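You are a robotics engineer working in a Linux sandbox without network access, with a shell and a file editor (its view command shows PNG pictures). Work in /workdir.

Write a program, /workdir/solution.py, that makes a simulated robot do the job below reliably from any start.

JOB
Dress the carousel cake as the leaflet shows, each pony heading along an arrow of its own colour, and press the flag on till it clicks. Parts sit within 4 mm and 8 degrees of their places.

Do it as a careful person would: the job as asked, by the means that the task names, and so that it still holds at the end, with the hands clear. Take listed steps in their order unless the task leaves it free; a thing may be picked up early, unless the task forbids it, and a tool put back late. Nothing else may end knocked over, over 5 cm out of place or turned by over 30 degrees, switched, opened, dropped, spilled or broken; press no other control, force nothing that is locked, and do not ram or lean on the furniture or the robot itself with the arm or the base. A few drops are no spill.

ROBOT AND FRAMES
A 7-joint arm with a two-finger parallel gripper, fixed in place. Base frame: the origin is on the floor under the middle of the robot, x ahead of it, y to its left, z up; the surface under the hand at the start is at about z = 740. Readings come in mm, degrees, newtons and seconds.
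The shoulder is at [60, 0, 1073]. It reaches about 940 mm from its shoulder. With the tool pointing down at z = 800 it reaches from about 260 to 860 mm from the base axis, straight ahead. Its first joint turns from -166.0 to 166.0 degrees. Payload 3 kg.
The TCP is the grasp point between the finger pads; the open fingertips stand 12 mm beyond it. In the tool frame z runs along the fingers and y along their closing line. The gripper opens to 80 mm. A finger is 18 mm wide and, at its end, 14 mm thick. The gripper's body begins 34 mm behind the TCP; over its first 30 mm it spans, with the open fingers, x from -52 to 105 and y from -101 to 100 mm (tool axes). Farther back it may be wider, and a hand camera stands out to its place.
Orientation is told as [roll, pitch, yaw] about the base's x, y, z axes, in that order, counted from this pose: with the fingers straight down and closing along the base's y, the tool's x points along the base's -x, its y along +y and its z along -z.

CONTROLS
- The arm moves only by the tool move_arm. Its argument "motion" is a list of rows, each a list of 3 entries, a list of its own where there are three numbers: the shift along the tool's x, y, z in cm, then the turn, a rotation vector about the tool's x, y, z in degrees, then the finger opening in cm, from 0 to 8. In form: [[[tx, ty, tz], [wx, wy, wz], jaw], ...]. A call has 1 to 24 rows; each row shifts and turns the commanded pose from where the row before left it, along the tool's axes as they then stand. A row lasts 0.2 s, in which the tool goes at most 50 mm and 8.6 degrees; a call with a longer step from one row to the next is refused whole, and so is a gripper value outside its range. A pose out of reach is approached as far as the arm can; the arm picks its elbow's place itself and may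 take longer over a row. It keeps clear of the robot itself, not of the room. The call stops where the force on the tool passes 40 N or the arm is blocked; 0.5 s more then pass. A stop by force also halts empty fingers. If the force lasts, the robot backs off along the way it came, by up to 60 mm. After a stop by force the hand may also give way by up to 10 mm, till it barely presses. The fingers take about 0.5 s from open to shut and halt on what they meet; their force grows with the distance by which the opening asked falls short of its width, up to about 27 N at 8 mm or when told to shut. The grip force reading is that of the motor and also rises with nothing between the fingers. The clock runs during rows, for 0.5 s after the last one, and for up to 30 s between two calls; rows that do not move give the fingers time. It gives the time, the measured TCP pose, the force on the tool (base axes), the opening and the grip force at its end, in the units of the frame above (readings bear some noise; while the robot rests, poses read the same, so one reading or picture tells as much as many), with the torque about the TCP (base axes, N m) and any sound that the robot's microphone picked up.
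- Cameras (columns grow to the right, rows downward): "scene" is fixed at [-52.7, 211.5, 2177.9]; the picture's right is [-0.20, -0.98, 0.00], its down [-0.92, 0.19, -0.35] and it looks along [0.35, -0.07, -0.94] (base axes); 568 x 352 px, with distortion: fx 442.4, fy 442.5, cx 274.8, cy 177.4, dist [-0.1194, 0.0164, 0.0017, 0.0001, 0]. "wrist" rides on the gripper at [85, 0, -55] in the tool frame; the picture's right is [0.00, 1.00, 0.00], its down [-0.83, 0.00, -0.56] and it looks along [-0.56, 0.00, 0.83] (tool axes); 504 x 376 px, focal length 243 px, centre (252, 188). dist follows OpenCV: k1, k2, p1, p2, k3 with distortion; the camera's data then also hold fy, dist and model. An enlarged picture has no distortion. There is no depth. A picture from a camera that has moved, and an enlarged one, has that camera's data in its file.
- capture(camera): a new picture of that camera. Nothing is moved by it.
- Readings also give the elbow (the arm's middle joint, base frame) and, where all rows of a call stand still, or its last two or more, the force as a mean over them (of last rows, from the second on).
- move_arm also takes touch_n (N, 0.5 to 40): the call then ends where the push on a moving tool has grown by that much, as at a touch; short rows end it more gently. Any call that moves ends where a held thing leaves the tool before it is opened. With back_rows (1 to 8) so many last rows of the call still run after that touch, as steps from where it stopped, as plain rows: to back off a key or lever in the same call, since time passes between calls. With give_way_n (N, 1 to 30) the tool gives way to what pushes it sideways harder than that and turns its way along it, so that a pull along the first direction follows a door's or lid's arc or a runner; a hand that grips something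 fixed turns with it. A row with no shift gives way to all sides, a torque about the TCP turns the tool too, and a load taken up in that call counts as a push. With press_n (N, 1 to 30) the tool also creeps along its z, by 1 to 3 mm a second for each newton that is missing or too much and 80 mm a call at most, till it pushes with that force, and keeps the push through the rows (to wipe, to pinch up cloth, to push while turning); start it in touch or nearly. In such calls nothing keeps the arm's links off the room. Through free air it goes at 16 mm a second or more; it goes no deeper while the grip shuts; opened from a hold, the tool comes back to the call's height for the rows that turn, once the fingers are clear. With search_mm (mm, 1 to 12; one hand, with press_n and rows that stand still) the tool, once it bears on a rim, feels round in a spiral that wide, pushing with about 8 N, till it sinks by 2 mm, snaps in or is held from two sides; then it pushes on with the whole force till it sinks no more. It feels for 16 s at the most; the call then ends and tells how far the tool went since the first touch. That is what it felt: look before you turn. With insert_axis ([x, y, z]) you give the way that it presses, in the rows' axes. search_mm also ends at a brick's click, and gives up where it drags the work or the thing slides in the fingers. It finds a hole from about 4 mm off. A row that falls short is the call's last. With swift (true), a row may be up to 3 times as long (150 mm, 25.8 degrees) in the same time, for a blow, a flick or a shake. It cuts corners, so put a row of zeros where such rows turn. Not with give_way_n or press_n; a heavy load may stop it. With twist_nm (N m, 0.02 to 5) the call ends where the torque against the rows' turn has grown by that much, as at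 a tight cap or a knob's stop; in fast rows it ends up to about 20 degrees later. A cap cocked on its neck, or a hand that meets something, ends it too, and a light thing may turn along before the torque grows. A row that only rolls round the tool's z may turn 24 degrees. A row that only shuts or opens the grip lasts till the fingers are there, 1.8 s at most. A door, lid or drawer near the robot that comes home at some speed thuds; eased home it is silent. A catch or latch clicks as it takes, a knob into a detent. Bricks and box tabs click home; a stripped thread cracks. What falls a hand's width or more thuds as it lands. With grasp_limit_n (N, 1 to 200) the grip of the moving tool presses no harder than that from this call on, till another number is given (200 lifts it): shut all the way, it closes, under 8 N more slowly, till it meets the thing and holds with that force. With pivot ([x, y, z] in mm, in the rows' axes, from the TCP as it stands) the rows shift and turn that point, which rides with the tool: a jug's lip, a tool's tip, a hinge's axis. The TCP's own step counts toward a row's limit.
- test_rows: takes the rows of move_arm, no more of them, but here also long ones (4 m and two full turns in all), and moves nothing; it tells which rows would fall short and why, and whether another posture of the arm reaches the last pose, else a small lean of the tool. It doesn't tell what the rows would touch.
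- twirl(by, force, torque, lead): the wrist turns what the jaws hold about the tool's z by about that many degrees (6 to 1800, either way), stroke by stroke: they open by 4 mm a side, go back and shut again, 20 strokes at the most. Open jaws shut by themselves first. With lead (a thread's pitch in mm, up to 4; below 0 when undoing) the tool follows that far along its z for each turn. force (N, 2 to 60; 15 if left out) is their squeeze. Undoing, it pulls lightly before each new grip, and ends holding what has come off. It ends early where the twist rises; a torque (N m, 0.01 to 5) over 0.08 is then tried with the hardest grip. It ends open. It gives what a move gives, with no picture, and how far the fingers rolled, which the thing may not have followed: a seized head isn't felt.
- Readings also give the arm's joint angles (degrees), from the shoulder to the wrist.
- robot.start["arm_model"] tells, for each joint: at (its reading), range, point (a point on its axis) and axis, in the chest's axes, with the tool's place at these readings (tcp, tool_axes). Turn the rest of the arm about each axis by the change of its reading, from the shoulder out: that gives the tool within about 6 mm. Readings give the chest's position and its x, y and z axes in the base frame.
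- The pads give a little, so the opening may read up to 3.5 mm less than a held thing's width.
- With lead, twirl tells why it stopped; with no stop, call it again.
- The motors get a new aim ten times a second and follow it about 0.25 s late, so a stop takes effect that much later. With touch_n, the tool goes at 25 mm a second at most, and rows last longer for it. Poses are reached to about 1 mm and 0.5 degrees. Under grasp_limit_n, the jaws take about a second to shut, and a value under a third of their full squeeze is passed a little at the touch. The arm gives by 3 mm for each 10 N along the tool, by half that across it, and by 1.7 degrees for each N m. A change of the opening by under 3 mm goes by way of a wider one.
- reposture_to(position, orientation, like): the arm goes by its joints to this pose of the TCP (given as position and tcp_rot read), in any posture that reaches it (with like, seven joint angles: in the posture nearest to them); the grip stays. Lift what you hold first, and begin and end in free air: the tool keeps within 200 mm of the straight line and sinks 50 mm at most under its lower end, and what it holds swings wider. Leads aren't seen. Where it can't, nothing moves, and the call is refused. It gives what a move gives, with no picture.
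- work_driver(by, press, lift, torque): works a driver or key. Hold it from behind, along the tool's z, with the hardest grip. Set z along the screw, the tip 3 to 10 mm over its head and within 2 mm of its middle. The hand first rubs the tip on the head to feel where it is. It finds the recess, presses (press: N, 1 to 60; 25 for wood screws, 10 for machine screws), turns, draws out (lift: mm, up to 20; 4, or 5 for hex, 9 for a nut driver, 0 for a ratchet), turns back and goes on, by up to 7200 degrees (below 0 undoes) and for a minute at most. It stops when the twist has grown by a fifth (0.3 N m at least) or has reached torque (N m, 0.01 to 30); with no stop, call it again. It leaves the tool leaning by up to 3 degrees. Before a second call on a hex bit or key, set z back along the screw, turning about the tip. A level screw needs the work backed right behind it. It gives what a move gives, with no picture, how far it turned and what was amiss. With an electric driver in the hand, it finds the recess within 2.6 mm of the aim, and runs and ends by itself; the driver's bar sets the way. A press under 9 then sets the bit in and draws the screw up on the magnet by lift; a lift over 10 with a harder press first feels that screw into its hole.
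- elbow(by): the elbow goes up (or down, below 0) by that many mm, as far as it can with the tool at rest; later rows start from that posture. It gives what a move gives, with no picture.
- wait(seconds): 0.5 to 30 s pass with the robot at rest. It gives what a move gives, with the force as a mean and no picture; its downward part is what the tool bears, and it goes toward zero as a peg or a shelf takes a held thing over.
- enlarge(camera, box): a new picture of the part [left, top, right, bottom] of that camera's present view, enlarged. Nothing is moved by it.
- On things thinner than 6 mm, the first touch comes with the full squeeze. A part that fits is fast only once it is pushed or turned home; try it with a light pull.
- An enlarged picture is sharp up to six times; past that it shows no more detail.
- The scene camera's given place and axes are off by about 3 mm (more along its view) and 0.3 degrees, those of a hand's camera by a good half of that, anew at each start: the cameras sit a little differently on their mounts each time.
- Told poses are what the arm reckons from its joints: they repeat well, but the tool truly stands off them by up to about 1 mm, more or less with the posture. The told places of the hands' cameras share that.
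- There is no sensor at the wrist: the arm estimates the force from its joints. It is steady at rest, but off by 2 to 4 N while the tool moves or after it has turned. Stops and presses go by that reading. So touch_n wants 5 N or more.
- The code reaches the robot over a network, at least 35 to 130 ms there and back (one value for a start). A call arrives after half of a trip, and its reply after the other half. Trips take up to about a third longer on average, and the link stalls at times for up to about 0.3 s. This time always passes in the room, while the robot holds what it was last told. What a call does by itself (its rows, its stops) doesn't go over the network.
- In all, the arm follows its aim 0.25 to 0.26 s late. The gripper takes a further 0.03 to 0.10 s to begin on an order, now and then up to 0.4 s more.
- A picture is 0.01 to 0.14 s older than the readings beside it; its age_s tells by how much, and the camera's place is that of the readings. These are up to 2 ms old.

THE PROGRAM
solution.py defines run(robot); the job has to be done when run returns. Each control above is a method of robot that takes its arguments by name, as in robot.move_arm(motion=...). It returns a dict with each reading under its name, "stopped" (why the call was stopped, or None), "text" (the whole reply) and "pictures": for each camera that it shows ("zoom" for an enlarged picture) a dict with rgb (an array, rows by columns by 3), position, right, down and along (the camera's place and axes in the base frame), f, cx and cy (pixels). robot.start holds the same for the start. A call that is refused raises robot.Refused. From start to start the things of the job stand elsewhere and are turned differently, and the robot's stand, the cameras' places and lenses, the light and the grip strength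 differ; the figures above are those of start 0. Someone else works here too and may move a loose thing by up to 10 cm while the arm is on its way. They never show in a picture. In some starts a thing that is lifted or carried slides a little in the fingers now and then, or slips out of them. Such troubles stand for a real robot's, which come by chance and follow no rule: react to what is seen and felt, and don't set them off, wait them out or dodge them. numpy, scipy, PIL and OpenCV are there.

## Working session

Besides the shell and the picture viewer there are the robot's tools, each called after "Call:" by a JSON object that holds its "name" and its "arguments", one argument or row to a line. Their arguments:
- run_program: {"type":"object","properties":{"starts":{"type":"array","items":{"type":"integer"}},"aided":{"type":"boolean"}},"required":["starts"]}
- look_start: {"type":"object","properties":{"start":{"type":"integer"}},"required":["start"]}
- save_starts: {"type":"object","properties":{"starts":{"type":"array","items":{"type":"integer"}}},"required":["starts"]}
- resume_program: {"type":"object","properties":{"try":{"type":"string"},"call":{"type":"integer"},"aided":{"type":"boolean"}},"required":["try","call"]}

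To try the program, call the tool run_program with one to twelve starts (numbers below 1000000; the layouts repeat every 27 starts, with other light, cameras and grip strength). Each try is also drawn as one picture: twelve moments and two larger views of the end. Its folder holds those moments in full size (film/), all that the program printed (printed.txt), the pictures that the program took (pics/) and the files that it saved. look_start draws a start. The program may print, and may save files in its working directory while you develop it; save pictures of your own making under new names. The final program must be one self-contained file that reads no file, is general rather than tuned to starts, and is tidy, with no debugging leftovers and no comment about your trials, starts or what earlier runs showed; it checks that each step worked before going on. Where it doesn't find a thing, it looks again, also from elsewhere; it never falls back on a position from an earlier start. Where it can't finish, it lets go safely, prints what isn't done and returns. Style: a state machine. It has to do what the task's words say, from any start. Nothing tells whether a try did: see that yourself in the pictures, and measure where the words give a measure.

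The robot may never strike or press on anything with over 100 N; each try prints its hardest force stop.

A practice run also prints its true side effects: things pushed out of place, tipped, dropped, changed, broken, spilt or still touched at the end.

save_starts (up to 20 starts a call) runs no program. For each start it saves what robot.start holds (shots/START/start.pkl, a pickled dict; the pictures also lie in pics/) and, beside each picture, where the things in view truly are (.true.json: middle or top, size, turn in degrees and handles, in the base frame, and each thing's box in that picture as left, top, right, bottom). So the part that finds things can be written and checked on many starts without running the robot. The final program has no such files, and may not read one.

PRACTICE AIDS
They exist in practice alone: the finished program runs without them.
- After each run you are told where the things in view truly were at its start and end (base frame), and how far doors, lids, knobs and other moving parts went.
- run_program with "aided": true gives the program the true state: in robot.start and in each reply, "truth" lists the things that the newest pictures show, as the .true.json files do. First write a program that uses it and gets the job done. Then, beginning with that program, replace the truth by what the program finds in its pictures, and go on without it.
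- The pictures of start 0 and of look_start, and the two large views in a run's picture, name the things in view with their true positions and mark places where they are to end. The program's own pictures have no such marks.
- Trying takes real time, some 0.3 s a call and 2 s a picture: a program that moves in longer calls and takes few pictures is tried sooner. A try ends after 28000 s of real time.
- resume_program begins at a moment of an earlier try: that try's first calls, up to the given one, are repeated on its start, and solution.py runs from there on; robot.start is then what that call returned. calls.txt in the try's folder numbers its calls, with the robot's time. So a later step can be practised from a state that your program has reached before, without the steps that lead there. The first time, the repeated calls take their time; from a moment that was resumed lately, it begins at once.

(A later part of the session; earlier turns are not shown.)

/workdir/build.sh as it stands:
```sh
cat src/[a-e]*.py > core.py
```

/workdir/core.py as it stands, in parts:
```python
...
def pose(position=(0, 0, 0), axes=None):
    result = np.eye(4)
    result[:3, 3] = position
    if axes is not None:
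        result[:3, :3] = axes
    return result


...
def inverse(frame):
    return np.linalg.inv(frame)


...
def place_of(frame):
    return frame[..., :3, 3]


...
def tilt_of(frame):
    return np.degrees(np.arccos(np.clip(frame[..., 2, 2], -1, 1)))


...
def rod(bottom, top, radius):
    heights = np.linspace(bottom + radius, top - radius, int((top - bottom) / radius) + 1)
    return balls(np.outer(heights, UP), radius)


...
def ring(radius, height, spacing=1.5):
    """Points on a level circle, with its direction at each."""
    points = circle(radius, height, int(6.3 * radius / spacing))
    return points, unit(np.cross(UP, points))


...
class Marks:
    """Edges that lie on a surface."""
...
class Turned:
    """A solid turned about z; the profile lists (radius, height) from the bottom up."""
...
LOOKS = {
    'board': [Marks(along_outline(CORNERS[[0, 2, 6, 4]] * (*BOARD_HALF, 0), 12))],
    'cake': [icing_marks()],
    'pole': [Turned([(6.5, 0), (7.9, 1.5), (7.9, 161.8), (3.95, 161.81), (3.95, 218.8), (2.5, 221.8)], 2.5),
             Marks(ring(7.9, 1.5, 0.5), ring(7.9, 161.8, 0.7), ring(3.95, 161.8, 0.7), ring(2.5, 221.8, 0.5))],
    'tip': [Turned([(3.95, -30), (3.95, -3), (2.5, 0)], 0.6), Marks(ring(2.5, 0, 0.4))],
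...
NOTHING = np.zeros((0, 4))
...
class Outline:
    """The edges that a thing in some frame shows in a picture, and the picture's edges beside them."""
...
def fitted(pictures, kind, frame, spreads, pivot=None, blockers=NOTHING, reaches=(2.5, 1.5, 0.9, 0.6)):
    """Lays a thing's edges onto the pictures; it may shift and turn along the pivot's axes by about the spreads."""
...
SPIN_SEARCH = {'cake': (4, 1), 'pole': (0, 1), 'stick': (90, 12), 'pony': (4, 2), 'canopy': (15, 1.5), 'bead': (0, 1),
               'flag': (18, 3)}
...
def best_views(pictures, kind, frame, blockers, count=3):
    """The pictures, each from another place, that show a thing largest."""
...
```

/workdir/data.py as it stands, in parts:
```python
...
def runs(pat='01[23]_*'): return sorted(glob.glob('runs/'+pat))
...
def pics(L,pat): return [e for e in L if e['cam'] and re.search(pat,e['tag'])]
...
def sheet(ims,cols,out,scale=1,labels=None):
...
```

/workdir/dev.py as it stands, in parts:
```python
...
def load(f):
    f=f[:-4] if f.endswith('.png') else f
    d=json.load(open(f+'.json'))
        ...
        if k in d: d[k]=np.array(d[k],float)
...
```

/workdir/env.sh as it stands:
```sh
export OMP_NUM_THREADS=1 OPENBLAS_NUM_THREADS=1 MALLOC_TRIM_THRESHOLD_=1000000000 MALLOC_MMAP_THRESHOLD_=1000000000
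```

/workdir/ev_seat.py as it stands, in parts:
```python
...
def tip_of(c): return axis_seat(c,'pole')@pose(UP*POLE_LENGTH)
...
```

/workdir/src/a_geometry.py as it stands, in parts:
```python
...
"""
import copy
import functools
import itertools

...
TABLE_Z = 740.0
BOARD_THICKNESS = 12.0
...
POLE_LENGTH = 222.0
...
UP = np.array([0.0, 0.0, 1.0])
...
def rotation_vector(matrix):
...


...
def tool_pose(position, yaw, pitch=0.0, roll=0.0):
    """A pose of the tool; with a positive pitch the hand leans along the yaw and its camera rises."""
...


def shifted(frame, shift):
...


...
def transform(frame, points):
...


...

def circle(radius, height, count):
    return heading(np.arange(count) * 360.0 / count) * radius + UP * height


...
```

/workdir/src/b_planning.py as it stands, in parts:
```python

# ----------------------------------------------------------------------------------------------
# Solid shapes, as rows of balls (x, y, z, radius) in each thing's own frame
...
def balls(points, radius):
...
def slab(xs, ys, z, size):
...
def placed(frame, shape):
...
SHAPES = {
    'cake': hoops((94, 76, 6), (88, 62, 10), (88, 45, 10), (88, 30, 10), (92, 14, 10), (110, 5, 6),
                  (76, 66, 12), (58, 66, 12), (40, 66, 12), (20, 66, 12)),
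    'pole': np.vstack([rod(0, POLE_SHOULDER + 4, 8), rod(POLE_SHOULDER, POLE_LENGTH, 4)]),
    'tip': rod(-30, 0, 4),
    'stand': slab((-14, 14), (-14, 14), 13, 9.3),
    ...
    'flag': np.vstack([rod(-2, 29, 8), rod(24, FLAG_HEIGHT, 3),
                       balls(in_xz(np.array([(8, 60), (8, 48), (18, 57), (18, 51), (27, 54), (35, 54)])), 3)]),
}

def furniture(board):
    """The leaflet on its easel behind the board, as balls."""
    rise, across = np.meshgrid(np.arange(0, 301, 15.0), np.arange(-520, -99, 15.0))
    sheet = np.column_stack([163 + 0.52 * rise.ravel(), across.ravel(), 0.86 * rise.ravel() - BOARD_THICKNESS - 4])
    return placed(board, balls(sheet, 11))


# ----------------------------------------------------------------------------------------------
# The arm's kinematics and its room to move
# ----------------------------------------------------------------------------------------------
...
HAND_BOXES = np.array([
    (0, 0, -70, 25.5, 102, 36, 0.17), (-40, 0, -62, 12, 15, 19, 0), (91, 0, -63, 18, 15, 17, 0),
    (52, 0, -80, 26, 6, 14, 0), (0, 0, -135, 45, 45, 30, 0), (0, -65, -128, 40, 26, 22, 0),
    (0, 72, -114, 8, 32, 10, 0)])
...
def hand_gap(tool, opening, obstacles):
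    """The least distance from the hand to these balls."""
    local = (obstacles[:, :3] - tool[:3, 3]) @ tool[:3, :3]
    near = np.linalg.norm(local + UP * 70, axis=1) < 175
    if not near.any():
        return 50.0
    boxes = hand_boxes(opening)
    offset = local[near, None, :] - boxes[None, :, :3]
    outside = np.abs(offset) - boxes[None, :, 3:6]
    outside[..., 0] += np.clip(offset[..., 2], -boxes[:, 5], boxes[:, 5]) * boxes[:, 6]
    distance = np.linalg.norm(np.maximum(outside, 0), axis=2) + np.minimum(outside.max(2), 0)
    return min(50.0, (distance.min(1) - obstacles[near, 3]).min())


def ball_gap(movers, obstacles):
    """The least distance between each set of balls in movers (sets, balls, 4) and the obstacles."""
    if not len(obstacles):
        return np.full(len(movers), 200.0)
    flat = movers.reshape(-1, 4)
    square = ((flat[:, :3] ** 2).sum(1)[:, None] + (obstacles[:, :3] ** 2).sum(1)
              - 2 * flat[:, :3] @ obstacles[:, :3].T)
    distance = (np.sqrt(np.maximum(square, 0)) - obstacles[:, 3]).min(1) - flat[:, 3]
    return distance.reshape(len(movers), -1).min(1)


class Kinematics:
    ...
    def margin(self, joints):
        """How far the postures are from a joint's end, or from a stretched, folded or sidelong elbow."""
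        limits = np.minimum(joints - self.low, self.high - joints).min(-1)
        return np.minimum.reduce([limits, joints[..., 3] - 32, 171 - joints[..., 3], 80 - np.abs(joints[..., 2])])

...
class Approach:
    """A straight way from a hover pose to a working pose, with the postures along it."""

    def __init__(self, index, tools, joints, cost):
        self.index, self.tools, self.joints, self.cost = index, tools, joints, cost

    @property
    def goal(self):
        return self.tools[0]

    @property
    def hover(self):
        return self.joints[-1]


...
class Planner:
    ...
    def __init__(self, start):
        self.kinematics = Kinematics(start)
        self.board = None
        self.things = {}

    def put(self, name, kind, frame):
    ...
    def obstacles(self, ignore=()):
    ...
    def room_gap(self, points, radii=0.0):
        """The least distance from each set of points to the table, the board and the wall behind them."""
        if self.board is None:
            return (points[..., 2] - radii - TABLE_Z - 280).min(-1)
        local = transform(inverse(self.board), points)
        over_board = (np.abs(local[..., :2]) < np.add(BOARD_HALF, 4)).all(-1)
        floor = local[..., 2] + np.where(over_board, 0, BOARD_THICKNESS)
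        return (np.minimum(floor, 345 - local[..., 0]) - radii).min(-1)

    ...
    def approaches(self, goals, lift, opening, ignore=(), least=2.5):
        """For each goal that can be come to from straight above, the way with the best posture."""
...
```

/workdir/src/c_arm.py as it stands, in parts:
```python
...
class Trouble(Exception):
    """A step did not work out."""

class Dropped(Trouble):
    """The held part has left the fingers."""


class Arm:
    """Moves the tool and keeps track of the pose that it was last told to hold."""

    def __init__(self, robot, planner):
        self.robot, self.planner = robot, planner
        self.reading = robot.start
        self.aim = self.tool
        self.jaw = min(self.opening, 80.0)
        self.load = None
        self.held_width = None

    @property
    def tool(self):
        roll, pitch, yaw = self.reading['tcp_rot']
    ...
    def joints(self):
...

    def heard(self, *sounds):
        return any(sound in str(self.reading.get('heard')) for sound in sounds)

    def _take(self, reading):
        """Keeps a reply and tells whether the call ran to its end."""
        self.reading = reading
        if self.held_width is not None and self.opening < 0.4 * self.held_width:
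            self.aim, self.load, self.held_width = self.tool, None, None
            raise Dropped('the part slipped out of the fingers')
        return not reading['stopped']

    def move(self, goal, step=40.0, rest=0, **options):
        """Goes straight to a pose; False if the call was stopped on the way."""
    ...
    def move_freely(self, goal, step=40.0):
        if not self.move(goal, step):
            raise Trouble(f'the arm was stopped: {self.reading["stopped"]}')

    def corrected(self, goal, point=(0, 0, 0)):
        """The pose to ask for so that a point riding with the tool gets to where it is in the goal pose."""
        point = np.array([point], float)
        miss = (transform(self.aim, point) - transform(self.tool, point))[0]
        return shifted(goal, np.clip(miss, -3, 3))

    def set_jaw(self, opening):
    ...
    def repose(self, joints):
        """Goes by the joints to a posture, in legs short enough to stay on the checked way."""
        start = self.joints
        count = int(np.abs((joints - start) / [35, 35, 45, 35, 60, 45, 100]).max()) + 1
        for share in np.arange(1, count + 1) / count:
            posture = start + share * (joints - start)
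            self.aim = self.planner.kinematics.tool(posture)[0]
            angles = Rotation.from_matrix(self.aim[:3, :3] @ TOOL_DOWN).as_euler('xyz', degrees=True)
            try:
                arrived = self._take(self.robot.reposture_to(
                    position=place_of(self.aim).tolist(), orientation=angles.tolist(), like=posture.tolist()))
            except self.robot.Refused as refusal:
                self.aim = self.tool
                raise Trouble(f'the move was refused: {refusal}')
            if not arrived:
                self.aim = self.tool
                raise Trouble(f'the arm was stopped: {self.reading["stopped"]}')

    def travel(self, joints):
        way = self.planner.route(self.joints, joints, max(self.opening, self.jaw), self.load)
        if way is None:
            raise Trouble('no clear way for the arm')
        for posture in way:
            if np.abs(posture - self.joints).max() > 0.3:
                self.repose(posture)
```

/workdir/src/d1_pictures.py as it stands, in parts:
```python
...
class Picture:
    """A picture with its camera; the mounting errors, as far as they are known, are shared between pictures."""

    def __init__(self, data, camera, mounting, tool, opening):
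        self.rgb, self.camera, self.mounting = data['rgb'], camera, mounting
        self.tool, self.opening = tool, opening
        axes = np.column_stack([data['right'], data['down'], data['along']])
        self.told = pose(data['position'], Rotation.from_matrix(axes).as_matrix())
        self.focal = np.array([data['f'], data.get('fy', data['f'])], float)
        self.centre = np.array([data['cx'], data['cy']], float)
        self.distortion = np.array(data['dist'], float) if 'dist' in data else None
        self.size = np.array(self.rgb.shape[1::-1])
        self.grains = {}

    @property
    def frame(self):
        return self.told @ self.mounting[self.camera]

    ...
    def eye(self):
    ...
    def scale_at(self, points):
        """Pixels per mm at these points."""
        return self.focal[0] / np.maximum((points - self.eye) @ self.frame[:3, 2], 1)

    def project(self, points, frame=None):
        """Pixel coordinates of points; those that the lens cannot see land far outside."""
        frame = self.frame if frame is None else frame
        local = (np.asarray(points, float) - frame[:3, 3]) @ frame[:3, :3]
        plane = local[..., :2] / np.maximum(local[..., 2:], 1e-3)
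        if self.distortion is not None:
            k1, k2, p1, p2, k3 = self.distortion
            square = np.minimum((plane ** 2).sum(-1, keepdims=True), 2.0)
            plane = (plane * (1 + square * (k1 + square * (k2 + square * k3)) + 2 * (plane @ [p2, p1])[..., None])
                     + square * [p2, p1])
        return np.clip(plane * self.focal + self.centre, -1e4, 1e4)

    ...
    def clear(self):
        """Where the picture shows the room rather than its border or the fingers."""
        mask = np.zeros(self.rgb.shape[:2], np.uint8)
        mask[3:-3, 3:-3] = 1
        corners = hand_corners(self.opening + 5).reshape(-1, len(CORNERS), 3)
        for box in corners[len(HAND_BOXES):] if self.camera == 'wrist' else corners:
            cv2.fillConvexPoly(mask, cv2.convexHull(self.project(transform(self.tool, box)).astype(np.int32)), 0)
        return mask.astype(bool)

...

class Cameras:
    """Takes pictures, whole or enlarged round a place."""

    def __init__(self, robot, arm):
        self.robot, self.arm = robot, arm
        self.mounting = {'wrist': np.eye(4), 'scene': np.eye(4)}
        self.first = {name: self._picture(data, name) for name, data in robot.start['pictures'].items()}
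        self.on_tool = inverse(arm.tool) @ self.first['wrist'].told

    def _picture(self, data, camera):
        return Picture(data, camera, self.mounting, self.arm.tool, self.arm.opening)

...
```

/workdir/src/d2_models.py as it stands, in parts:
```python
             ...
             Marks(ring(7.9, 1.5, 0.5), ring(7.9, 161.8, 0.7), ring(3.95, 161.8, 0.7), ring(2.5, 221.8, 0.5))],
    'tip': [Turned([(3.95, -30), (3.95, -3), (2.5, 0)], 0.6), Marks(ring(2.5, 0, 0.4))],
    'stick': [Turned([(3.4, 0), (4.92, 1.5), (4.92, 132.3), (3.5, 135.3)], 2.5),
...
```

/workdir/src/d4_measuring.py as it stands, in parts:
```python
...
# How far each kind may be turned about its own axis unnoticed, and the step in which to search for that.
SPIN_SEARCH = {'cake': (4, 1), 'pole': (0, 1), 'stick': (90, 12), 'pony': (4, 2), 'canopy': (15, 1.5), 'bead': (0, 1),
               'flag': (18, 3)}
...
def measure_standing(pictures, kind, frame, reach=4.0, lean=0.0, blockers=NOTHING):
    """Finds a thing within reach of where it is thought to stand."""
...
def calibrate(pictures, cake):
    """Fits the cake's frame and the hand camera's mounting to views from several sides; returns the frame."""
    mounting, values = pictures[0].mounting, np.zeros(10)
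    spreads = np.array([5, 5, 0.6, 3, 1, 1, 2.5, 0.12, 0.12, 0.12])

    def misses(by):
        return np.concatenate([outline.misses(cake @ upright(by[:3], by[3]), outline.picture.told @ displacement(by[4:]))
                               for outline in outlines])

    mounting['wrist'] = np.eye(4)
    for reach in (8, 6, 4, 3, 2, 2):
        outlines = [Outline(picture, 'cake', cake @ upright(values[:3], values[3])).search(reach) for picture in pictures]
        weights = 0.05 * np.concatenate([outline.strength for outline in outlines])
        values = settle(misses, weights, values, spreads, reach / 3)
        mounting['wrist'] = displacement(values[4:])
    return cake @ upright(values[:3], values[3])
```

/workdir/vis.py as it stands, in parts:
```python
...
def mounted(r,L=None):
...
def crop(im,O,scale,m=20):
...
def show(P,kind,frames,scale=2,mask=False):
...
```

View /workdir/pics/a.png

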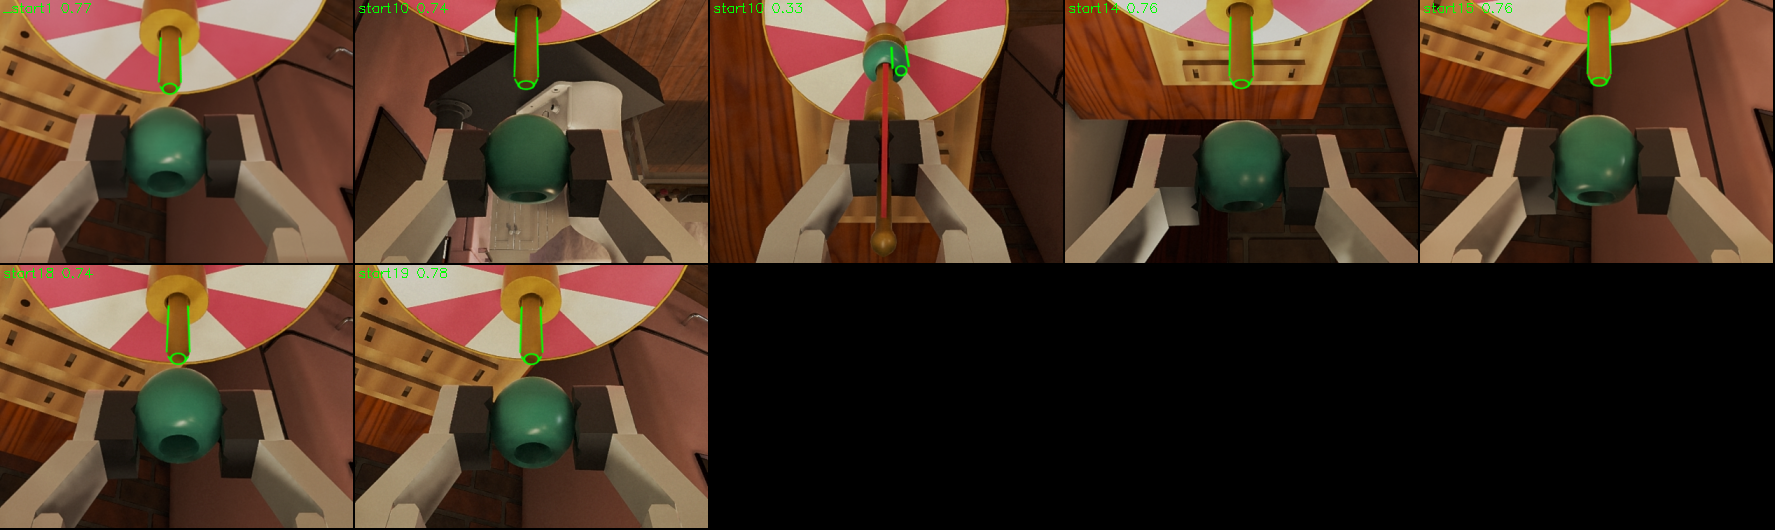

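```bash
cd /workdir; . ./env.sh; sed -i "s/Turned(\[(3.95, -30), (3.95, -3), (2.5, 0)\], 0.6), Marks(ring(2.5, 0, 0.4))/Turned([(3.95, -11), (3.95, -3), (2.5, 0)], 0.3), Marks(ring(2.5, 0, 0.4))/" src/d2_models.py; sed -i "s/'tip': rod(-30, 0, 4)/'tip': rod(-11, 0, 4)/" src/b_planning.py; sed -i "s/SPIN_SEARCH = {'cake': (4, 1), 'pole': (0, 1), /SPIN_SEARCH = {'cake': (4, 1), 'pole': (0, 1), 'tip': (0, 1), /" src/d4_measuring.py; sh build.sh; cat > ev_placed.py <<'E'
from ev_seat import *
ims=[];lab=[]
for r in runs(sys.argv[1]):
    L=log(r); M,c=mounted(r,L); done=[]; out=[]; tips=[]
    for e in pics(L,':placed'):
        x=e['extra']; k=x['kind']
        if np.linalg.norm((place_of(x['frame']-c))[:2])>80: continue
        P=pic(r,e,M); t0=time.time(); f=c@inverse(x['cake'])@x['frame']
        if k in('bead','pole','canopy'):
            s=measure_standing([P],'tip',tip_of(c),8)
            d=place_of(s.frame-tip_of(c))
            tips.append(f'{k[:2]}{d[0]:.1f},{d[1]:.1f}/{s.support:.2f}')
            o=Outline(P,'tip',s.frame); ims.append(crop(show(P,'tip',[s.frame],2),[o],2,70)[:200,:200]); lab.append(f'{r[-7:]} {s.support:.2f}')
        s=measure_standing([P],k,f,3,0.5,np.vstack(done+[NOTHING]) if k in('pony','stick') else NOTHING); d=place_of(s.frame-f)
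        out.append(f'{k[:2]}{np.hypot(*d[:2]):.1f},{d[2]:.1f},{tilt_of(s.frame):.0f}/{s.support:.2f}')
        done.append(placed(f,SHAPES[k]) if k!='pony' else placed(f,slab((-20,20),(0,0),30,9)))
    print(r,' '.join(tips)); print('  ',' '.join(out))
sheet(ims,9,sys.argv[2],1,lab)
E
(python ev_placed.py '013_start1*' pics/a.png > /tmp/a.txt &  python ev_placed.py '01[23]_start[2-9]*' pics/b.png > /tmp/b.txt; wait); cat /tmp/a.txt /tmp/b.txt
```

```text
runs/013_start1 po-0.0,0.1/0.69 ca-0.0,0.5/0.66 be0.0,0.4/0.78
   po1.6,0.1,0/0.53 po1.1,0.4,0/0.56 po0.3,0.2,0/0.53 po0.4,0.5,0/0.56 po0.6,0.2,0/0.51 po0.4,0.3,0/0.60 po0.8,0.3,0/0.50 st0.9,0.2,0/0.51 st0.8,0.1,0/0.53 st0.3,-0.0,0/0.55 st0.6,-0.2,0/0.53 st0.2,-0.1,0/0.48 st0.3,-0.1,0/0.50 ca0.8,0.3,0/0.78 be0.5,0.1,0/0.75
runs/013_start10 po0.3,-0.3/0.80 ca-0.3,-0.8/0.67 be0.8,-0.1/0.84
   po0.3,0.1,0/0.67 po0.3,0.1,0/0.61 po0.8,0.3,0/0.59 po0.4,0.4,0/0.65 po0.3,0.1,0/0.60 po0.4,0.3,0/0.62 po1.0,0.1,0/0.62 st0.9,0.1,0/0.57 st1.0,0.0,0/0.60 st0.7,-0.1,0/0.54 st1.1,-0.2,0/0.56 st0.7,0.0,0/0.56 st0.4,0.0,0/0.57 ca1.3,0.5,0/0.81 be1.1,0.4,0/0.77 fl0.4,0.2,0/0.76
runs/013_start14 po-0.9,0.6/0.83 ca0.7,-0.6/0.84 be-0.6,0.4/0.77
   po1.6,0.5,0/0.67 po0.8,0.2,0/0.61 po1.0,0.3,0/0.59 po1.0,0.4,0/0.57 po0.8,0.4,0/0.63 po0.6,-0.0,0/0.64 po0.7,0.2,0/0.60 st0.3,0.1,0/0.56 st0.3,0.1,0/0.56 st1.1,-0.1,0/0.55 st0.3,-0.1,0/0.56 st0.1,-0.0,0/0.55 st0.7,0.0,0/0.53 ca0.3,0.9,0/0.79 be0.4,0.5,0/0.79
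runs/013_start15 po0.1,0.5/0.79 ca-0.3,0.7/0.72 be0.5,0.6/0.86
   po1.2,0.1,0/0.61 po0.5,0.3,0/0.58 po0.5,0.2,0/0.62 po0.2,0.2,0/0.55 po0.6,0.4,0/0.57 po0.7,0.3,0/0.51 po0.8,0.3,0/0.61 st0.2,0.1,0/0.56 st0.6,0.0,0/0.60 st0.8,0.0,0/0.58 st0.3,-0.2,0/0.52 st0.6,-0.0,0/0.54 st1.0,-0.0,0/0.52 ca1.0,0.3,0/0.79 be1.3,0.3,0/0.77
runs/013_start18 po0.6,-0.2/0.74 ca0.6,0.1/0.83 be0.8,-0.7/0.83
   po0.3,0.0,0/0.62 po0.4,0.2,0/0.67 po0.7,0.2,0/0.63 po0.8,0.3,0/0.56 po0.3,0.4,0/0.55 po0.4,0.5,0/0.59 po1.0,0.3,0/0.62 st0.5,0.1,0/0.57 st0.9,-0.1,0/0.57 st0.7,-0.3,0/0.57 st0.8,-0.2,0/0.56 st1.1,-0.1,0/0.50 st0.5,-0.1,0/0.51 ca0.8,0.5,0/0.79 be0.4,0.1,0/0.77
runs/013_start19 po1.1,-0.5/0.73 ca0.8,-0.7/0.71 be0.7,-0.6/0.75
   po1.3,-0.1,0/0.61 po0.4,0.3,0/0.65 po1.1,0.3,0/0.58 po1.3,-0.2,0/0.59 po0.8,0.2,0/0.57 po0.3,0.3,0/0.62 po0.8,0.3,0/0.58 st0.4,0.1,0/0.58 st0.6,0.1,0/0.60 st0.5,-0.3,0/0.60 st0.2,-0.1,0/0.57 st0.7,0.0,0/0.55 st1.0,0.0,0/0.54 ca1.6,0.6,0/0.81 be0.4,0.3,0/0.78
runs/012_start2 po0.1,2.1/0.80 ca0.4,1.5/0.69 be0.2,0.8/0.87
   po1.2,0.2,0/0.65 po1.3,0.3,0/0.61 po1.4,0.4,0/0.65 po1.3,0.5,0/0.66 po0.8,0.3,0/0.58 po0.9,0.4,0/0.57 po0.5,0.3,0/0.62 st1.2,-0.0,0/0.58 st1.0,-0.0,0/0.59 st1.0,-0.1,0/0.60 st1.0,-0.1,0/0.51 st1.1,-0.2,0/0.56 st1.2,-0.2,0/0.54 ca1.2,0.2,0/0.81 be1.4,0.2,0/0.77 fl0.5,0.2,0/0.74
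runs/013_start20 
   
runs/013_start21 po0.4,0.5/0.74 ca0.8,0.3/0.74 be0.9,0.1/0.89
   po0.5,0.1,0/0.62 po0.8,0.3,0/0.64 po0.6,0.5,0/0.66 po0.5,0.4,0/0.67 po0.6,0.4,0/0.64 po0.7,0.2,0/0.65 po0.3,0.2,0/0.63 st1.2,-0.0,0/0.59 st1.1,-0.1,0/0.60 st0.7,-0.3,0/0.59 st1.1,-0.2,0/0.59 st1.0,-0.2,0/0.56 st0.3,-0.1,0/0.56 ca0.6,0.4,0/0.83 be0.2,0.4,0/0.80 fl1.1,0.1,0/0.80
runs/013_start25 po0.8,-0.0/0.90 ca0.1,0.8/0.74
   po0.6,0.0,0/0.68 po0.3,0.2,0/0.65 po0.9,0.2,0/0.58 po0.3,0.3,0/0.62 po0.8,0.4,0/0.63 po1.0,0.4,0/0.65 po0.9,0.4,0/0.62 st0.8,0.0,0/0.59 st0.8,-0.0,0/0.57 st1.0,-0.0,0/0.60 st0.7,-0.1,0/0.58 st1.1,0.0,0/0.55 ca0.6,0.8,0/0.83
runs/013_start3 po0.4,0.2/0.67 ca-0.1,-0.9/0.66 be-0.6,-0.9/0.85
   po0.8,0.1,0/0.52 po1.1,0.3,0/0.53 po1.2,0.3,0/0.47 po1.3,0.5,0/0.53 po0.9,0.1,0/0.56 po1.2,0.2,0/0.52 po0.9,-0.1,0/0.55 st1.2,0.1,0/0.51 st0.4,0.1,0/0.53 st0.9,0.0,0/0.53 st0.7,0.0,0/0.53 st0.6,-0.2,0/0.45 st1.4,-0.2,0/0.51 ca0.5,0.6,0/0.74 be1.4,-0.0,0/0.72
runs/013_start4 po-0.2,0.7/0.87 ca-0.2,0.1/0.82 be-0.5,0.4/0.80
   po0.6,-0.0,0/0.67 po0.5,0.1,0/0.61 po1.0,0.0,0/0.61 po1.1,0.3,0/0.58 po0.6,0.0,0/0.61 po1.3,0.3,0/0.65 po0.5,0.2,0/0.63 st1.5,0.0,0/0.58 st1.1,-0.1,0/0.60 st1.0,-0.3,0/0.55 st1.4,-0.3,0/0.57 st1.2,-0.2,0/0.55 st0.5,-0.2,0/0.57 ca0.5,0.4,0/0.83 be0.8,0.3,0/0.77
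runs/013_start6 po-0.3,-0.7/0.79 ca-0.2,-0.9/0.70 be0.2,-1.1/0.82
   po0.9,-0.1,0/0.69 po1.0,0.4,0/0.58 po0.8,0.4,0/0.55 po1.1,0.4,0/0.58 po0.6,0.2,0/0.56 po0.3,0.2,0/0.54 po0.6,0.2,0/0.62 st0.3,0.0,0/0.55 st1.1,0.1,0/0.56 st0.5,-0.1,0/0.56 st0.7,-0.3,0/0.55 st1.0,-0.3,0/0.52 st1.0,-0.1,0/0.50 ca0.5,0.6,0/0.81 be0.5,0.1,0/0.75
```

View /workdir/pics/a.png

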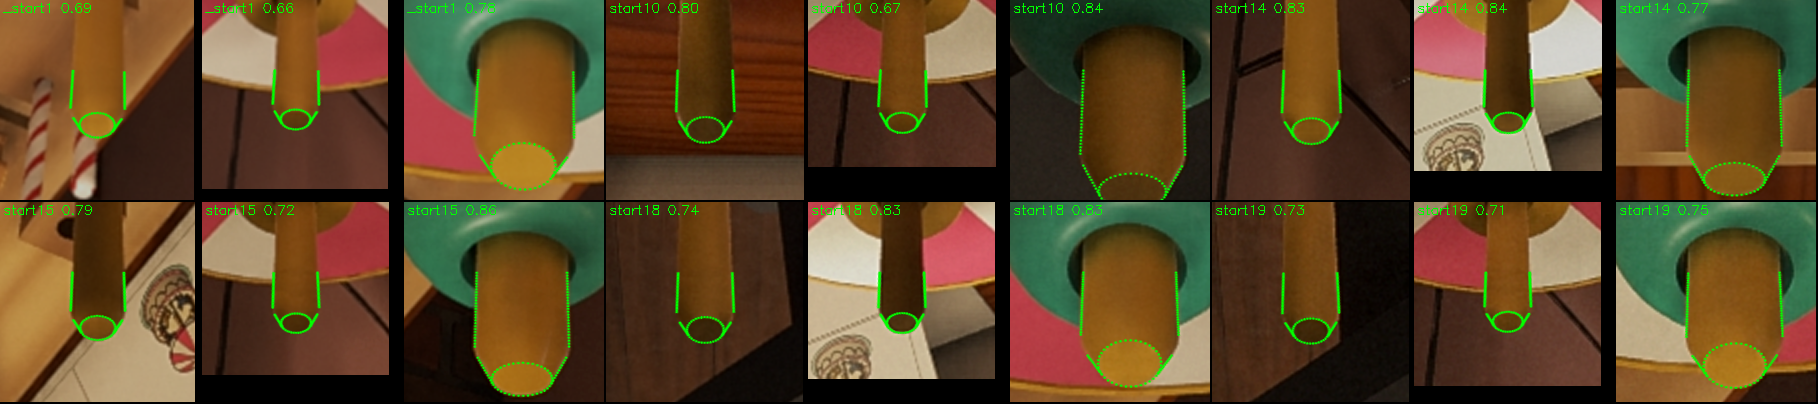

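```bash
cd /workdir; . ./env.sh
cat > pegs.py <<'E'
from ev_find import *
import core
LOOKS['peg']=[Turned([(3.5,0),(3.5,10.5),(2.2,12)],.5),Marks(ring(2.2,12,.5))]; SHAPES['peg']=rod(0,12,3.5); SPIN_SEARCH['peg']=(0,1)
for r in runs()[:7]:
    L=log(r); M,c=mounted(r,L)
    ps=[pic(r,e,M) for e in pics(L,'^(side|cake)') if e['tag'][0]=='s' or e['call']=='capture']
    b=fitted([p for p in ps if p.focal[0]<300],'board',c,(10,10,0,0,0,2),c,placed(c,SHAPES['cake']),(14,9,5,3,2)).frame
    o=[]
    for x in (-2,-82):
        f=b@pose((x,-184,0)); s=measure_standing(best_views(ps,'peg',f,NOTHING),'peg',f,5); o.append((np.round(place_of(inverse(b)@s.frame),1),round(s.support,2)))
    print(r,o)
E
python pegs.py; cat off7.py; grep -B2 -A6 -i "no way\|refus" runs/014_start15/printed.txt | head -40
```

```text
runs/012_start2 [(array([-6.600e+00, -1.808e+02, -1.000e-01]), np.float64(0.57)), (array([ -86.8, -181.4,   -0.2]), np.float64(0.55))]
runs/013_start1 [(array([-6.300e+00, -1.825e+02,  1.000e-01]), np.float64(0.5)), (array([-8.580e+01, -1.821e+02, -1.000e-01]), np.float64(0.4))]
runs/013_start10 [(array([-6.000e+00, -1.809e+02,  1.000e-01]), np.float64(0.55)), (array([-8.640e+01, -1.813e+02, -1.000e-01]), np.float64(0.45))]
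runs/013_start14 [(array([  -6.2, -180.8,   -0. ]), np.float64(0.55)), (array([ -86.2, -180.7,   -0.2]), np.float64(0.47))]
runs/013_start15 [(array([-5.800e+00, -1.802e+02, -1.000e-01]), np.float64(0.48)), (array([-8.550e+01, -1.803e+02, -1.000e-01]), np.float64(0.47))]
runs/013_start18 [(array([  -6.6, -182.7,    0. ]), np.float64(0.56)), (array([-8.610e+01, -1.822e+02, -1.000e-01]), np.float64(0.54))]
runs/013_start19 [(array([  -5.8, -180.4,    0.2]), np.float64(0.51)), (array([-8.590e+01, -1.806e+02, -1.000e-01]), np.float64(0.5))]
from off1 import *
import sys
for s in map(int,sys.argv[1:]):
    pl,cake,P,psi=world(s)
    parts=[Part(k,''.join(c for c in k if c.isalpha()),f,n.split()[0]) for k,(f,n) in P.items()]
    of=lambda k:[p for p in parts if p.kind==k]
    pl.put('stand','stand',of('pole')[0].frame)
    if s==2: parts.append(Part('flag','flag',upright((287,184,752),-86)))
    for rnd in range(2):
      for p in of('bead')+of('flag'):
        t0=time.time()
        t=parking_transfer(pl,cake,p,['leaflet','cake','stand','flag'])
        print(s,rnd,p.kind,t and (round(t.cost,1),np.round(place_of(inverse(cake)@t.seat)),round(180-tilt_of(t.grip)),np.round(t.pick.joints[0])),'%.1fs'%(time.time()-t0))
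        if t: p.frame=t.seat; pl.put(p.name,p.kind,t.seat)
      pl.put(of('pole')[0].name,'pole',axis_seat(cake,'pole'))
   truth [-57.0, 665.0, 782.0] yaw -45.0 tilt 0 [752.0, 812.0] off(tool axes) [0. 0. 0.] 
  [35] pic pony1:close-30
the move was refused: it found no way there; nothing moved
  [40] pic pony6:close-15
   truth [5.0, 603.0, 782.0] yaw -45.0 tilt 0 [752.0, 812.0] off(tool axes) [0. 0. 0.] 
  [41] pic pony6:close-15
  [46] pic pony6:close-30
   truth [5.0, 603.0, 782.0] yaw -45.0 tilt 0 [752.0, 812.0] off(tool axes) [0. 0. 0.] 
  [47] pic pony6:close-30
--
   truth [466.0, 385.0, 863.0] yaw -45.0 tilt 0 [752.0, 974.0] off(tool axes) [0. 0. 0.] 
  [79] pic pole:close-25
the move was refused: it found no way there; nothing moved
```

```bash
cd /workdir; . ./env.sh; python - <<'E'
def sub(p,*pairs):
    s=open(p).read()
    for a,b in pairs:
        assert a in s,(p,a)
        s=s.replace(a,b)
    open(p,'w').write(s)
sub('src/a_geometry.py',("import copy\n","import copy\nimport enum\n"),
("def circle(","""def distance(first, second):
    return np.linalg.norm(place_of(first) - place_of(second), axis=-1)


def angle_between(first, second):
    return np.linalg.norm(rotation_vector(first[:3, :3].T @ second[:3, :3]))


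def circle("""))
s=open('src/b_planning.py').read()
old=s[s.index("def furniture"):s.index("# ------",s.index("def furniture"))]
sub('src/b_planning.py',(old,'''def furniture(board):
    """The board's two pegs and the leaflet on its easel behind it, as balls."""
    rise, across = np.meshgrid(np.arange(0, 301, 15.0), np.arange(-520, -99, 15.0))
    sheet = np.column_stack([163 + 0.52 * rise.ravel(), across.ravel(), 0.86 * rise.ravel() - BOARD_THICKNESS - 4])
    pegs = [rod(0, 13, 4) + (x, -181, 0, 0) for x in (-6, -86)]
    return placed(board, np.vstack([balls(sheet, 11), *pegs]))


'''),
("(8, 60), (8, 48), (18, 57), (18, 51), (27, 54), (35, 54)","(7, 55), (7, 42), (17, 52), (17, 45), (27, 48.5), (35, 48.5)"),
("171 - joints[..., 3]","173 - joints[..., 3]"),
("    distance = np.linalg.norm(np.maximum(outside, 0), axis=2) + np.minimum(outside.max(2), 0)\n    return min(50.0, (distance.min(1)","    gaps = np.linalg.norm(np.maximum(outside, 0), axis=2) + np.minimum(outside.max(2), 0)\n    return min(50.0, (gaps.min(1)"),
("    distance = (np.sqrt(np.maximum(square, 0)) - obstacles[:, 3]).min(1) - flat[:, 3]\n    return distance.reshape","    gaps = (np.sqrt(np.maximum(square, 0)) - obstacles[:, 3]).min(1) - flat[:, 3]\n    return gaps.reshape"),
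("        self.board = None\n","        self.board = None\n        self.surveyed = False\n"),
('''        """The least distance from each set of points to the table, the board and the wall behind them."""
        if self.board is None:
            return (points[..., 2] - radii - TABLE_Z - 280).min(-1)
''','''        """The least distance from each set of points to table, board and wall, or to where unseen things may be."""
        if self.board is None:
            return (points[..., 2] - radii - TABLE_Z - 280).min(-1)
'''),
("        floor = local[..., 2] + np.where(over_board, 0, BOARD_THICKNESS)\n","        floor = local[..., 2] + (np.where(over_board, 0, BOARD_THICKNESS) if self.surveyed else -POLE_LENGTH)\n"),
)
sub('src/c_arm.py',
('''class Dropped(Trouble):
    """The held part has left the fingers."""
''','''class Dropped(Trouble):
    """The held part has left the fingers."""


class NoWay(Trouble):
    """The arm has no clear way to a posture."""
'''),
("        self.held_width = None\n\n","        self.held_width = None\n        self.sounds = ''\n\n"),
('''    def heard(self, *sounds):
        return any(sound in str(self.reading.get('heard')) for sound in sounds)
''','''    @property
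    def holding(self):
        return self.held_width is not None
'''),
("        self.reading = reading\n        if self.held_width is not None and","        self.reading = reading\n        self.sounds += str(reading.get('heard') or '')\n        if self.holding and"),
("""            except self.robot.Refused as refusal:
                self.aim = self.tool
                raise Trouble(f'the move was refused: {refusal}')
""","""            except self.robot.Refused:
                goal, self.aim = self.aim, self.tool
                arrived = self.move(goal, 25)
"""),
("""                raise Trouble(f'the arm was stopped: {self.reading["stopped"]}')

    def travel""","""                raise Trouble(f'the arm was stopped: {self.reading["stopped"]}')

    def rise(self, height):
        \"\"\"Goes straight up until the TCP is this high, or as far as the arm reaches.\"\"\"
        if height > self.aim[2, 3] + 1:
            self.move(shifted(self.aim, UP * (height - self.aim[2, 3])), 25)

    def travel"""),
("raise Trouble('no clear way for the arm')","raise NoWay('no clear way for the arm')"),
)
s=open('src/d1_pictures.py').read()
sub('src/d1_pictures.py',
("        self.first = {name: self._picture(data, name) for name, data in robot.start['pictures'].items()}\n        self.on_tool = inverse(arm.tool) @ self.first['wrist'].told\n",
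 "        self.lens = self._picture(robot.start['pictures']['wrist'])\n        self.on_tool = inverse(arm.tool) @ self.lens.told\n"),
("        self.mounting = {'wrist': np.eye(4), 'scene': np.eye(4)}\n","        self.mounting = np.eye(4)\n"),
('"""Takes pictures, whole or enlarged round a place."""','"""Aims the hand\'s camera and takes pictures, whole or enlarged round a place."""'),
("class Cameras:","class Camera:"),
(s[s.index("    def _picture"):],'''    def _picture(self, data):
        return Picture(data, self.mounting, self.arm.tool, self.arm.opening)

    def whole(self):
        return self._picture(self.robot.capture(camera='wrist')['pictures']['wrist'])

    def enlarged(self, points):
        """A picture that just holds these points."""
        size = self.lens.size
        pixels = np.clip(self.lens.project(points, self.arm.tool @ self.on_tool), 0, size)
        low, high = pixels.min(0), pixels.max(0)
        half = size * np.clip(((high - low + 8) / size).max(), 1 / 6, 1) / 2
        if half[0] > 0.45 * size[0]:
            return self.whole()
        middle = np.clip((low + high) / 2, half, size - half)
        box = [int(round(value)) for value in (*(middle - half), *(middle + half))]
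        return self._picture(self.robot.enlarge(camera='wrist', box=box)['pictures']['zoom'])

    def close_up(self, kind, frame, margin, below=0.0):
        """A picture of a thing with a margin round it, and with more room along its axis below it."""
        shape = np.vstack([SHAPES[kind], SHAPES[kind] - (0, 0, below, 0)])
        offsets = np.vstack([np.eye(3), -np.eye(3)])[:, None] * (shape[:, 3:] + margin)
        return self.enlarged(transform(frame, (shape[:, :3] + offsets).reshape(-1, 3)))

    def viewing_pose(self, target, away, yaw, pitch):
        """The tool pose from which the camera looks at a target so far away."""
        tool = tool_pose((0, 0, 0), yaw, pitch)
        camera = tool @ self.on_tool
        return shifted(tool, target - camera[:3, 2] * away - place_of(camera))

    def aim_at(self, target, away, yaw, pitch):
        """Brings the camera to look at a target, as nearly as wished as the arm can; False if it cannot at all."""
        changes = list(itertools.product((0, 90), (0, 20, -20, 45, -45, 90, -90), (0, -15, 15, -30)))
        poses = [self.viewing_pose(target, *np.add((away, yaw, pitch), change)) for change in changes]
        ways = self.arm.planner.approaches(poses, 0, self.arm.jaw, least=25)
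        ways.sort(key=lambda way: way.cost + np.abs(changes[way.index]) @ (0.12, 0.25, 0.33))
        for way in ways[:4]:
            try:
                self.arm.travel(way.hover)
                return True
            except NoWay:
                continue
        return False
'''),
('''    """A picture with its camera; the mounting errors, as far as they are known, are shared between pictures."""

    def __init__(self, data, camera, mounting, tool, opening):
        self.rgb, self.camera, self.mounting = data['rgb'], camera, mounting
        self.tool, self.opening = tool, opening
''','''    """A picture from the hand's camera; the mounting's error, as far as it is known, is shared between pictures."""

    def __init__(self, data, mounting, tool, opening):
        self.rgb, self.mounting, self.tool, self.opening = data['rgb'], mounting, tool, opening
'''),
("""        self.focal = np.array([data['f'], data.get('fy', data['f'])], float)
""","""        self.focal = float(data['f'])
"""),
("        self.distortion = np.array(data['dist'], float) if 'dist' in data else None\n",""),
("self.mounting[self.camera]","self.mounting"),
("self.focal[0]","self.focal"),
(s[s.index("        if self.distortion is not None:"):s.index("        return np.clip(plane * self.focal")],""),
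("corners[len(HAND_BOXES):] if self.camera == 'wrist' else corners:","corners[len(HAND_BOXES):]:"),
)
sub('src/d4_measuring.py',("    mounting['wrist'] = np.eye(4)\n","    mounting[:] = np.eye(4)\n"),("mounting['wrist'] = displacement","mounting[:] = displacement"))
E
grep -L '"dist"' shots/*/pics/*wrist.json | wc -l; grep -l '"dist"' shots/*/pics/*wrist.json runs/013*/pics/*wrist.json runs/013*/pics/*zoom.json | wc -l; cat shots/5/pics/*wrist.json | head -40 | tr -d '\n '; echo; python - <<'E'
import json,glob
print(sorted({(round(json.load(open(f))['f']),json.load(open(f))['cx'],json.load(open(f))['cy']) for f in glob.glob('shots/*/pics/*wrist.json')}))
E
```

```text
30
0
{"position":[209.4,434.5,1102.2],"right":[-0.0,1.0,0.0016],"down":[0.829,-0.0009,0.5592],"along":[0.5592,0.0014,-0.829],"f":243.3,"cx":252.0,"cy":188.0,"age_s":0.033}
[(243, 252.0, 188.0)]
```

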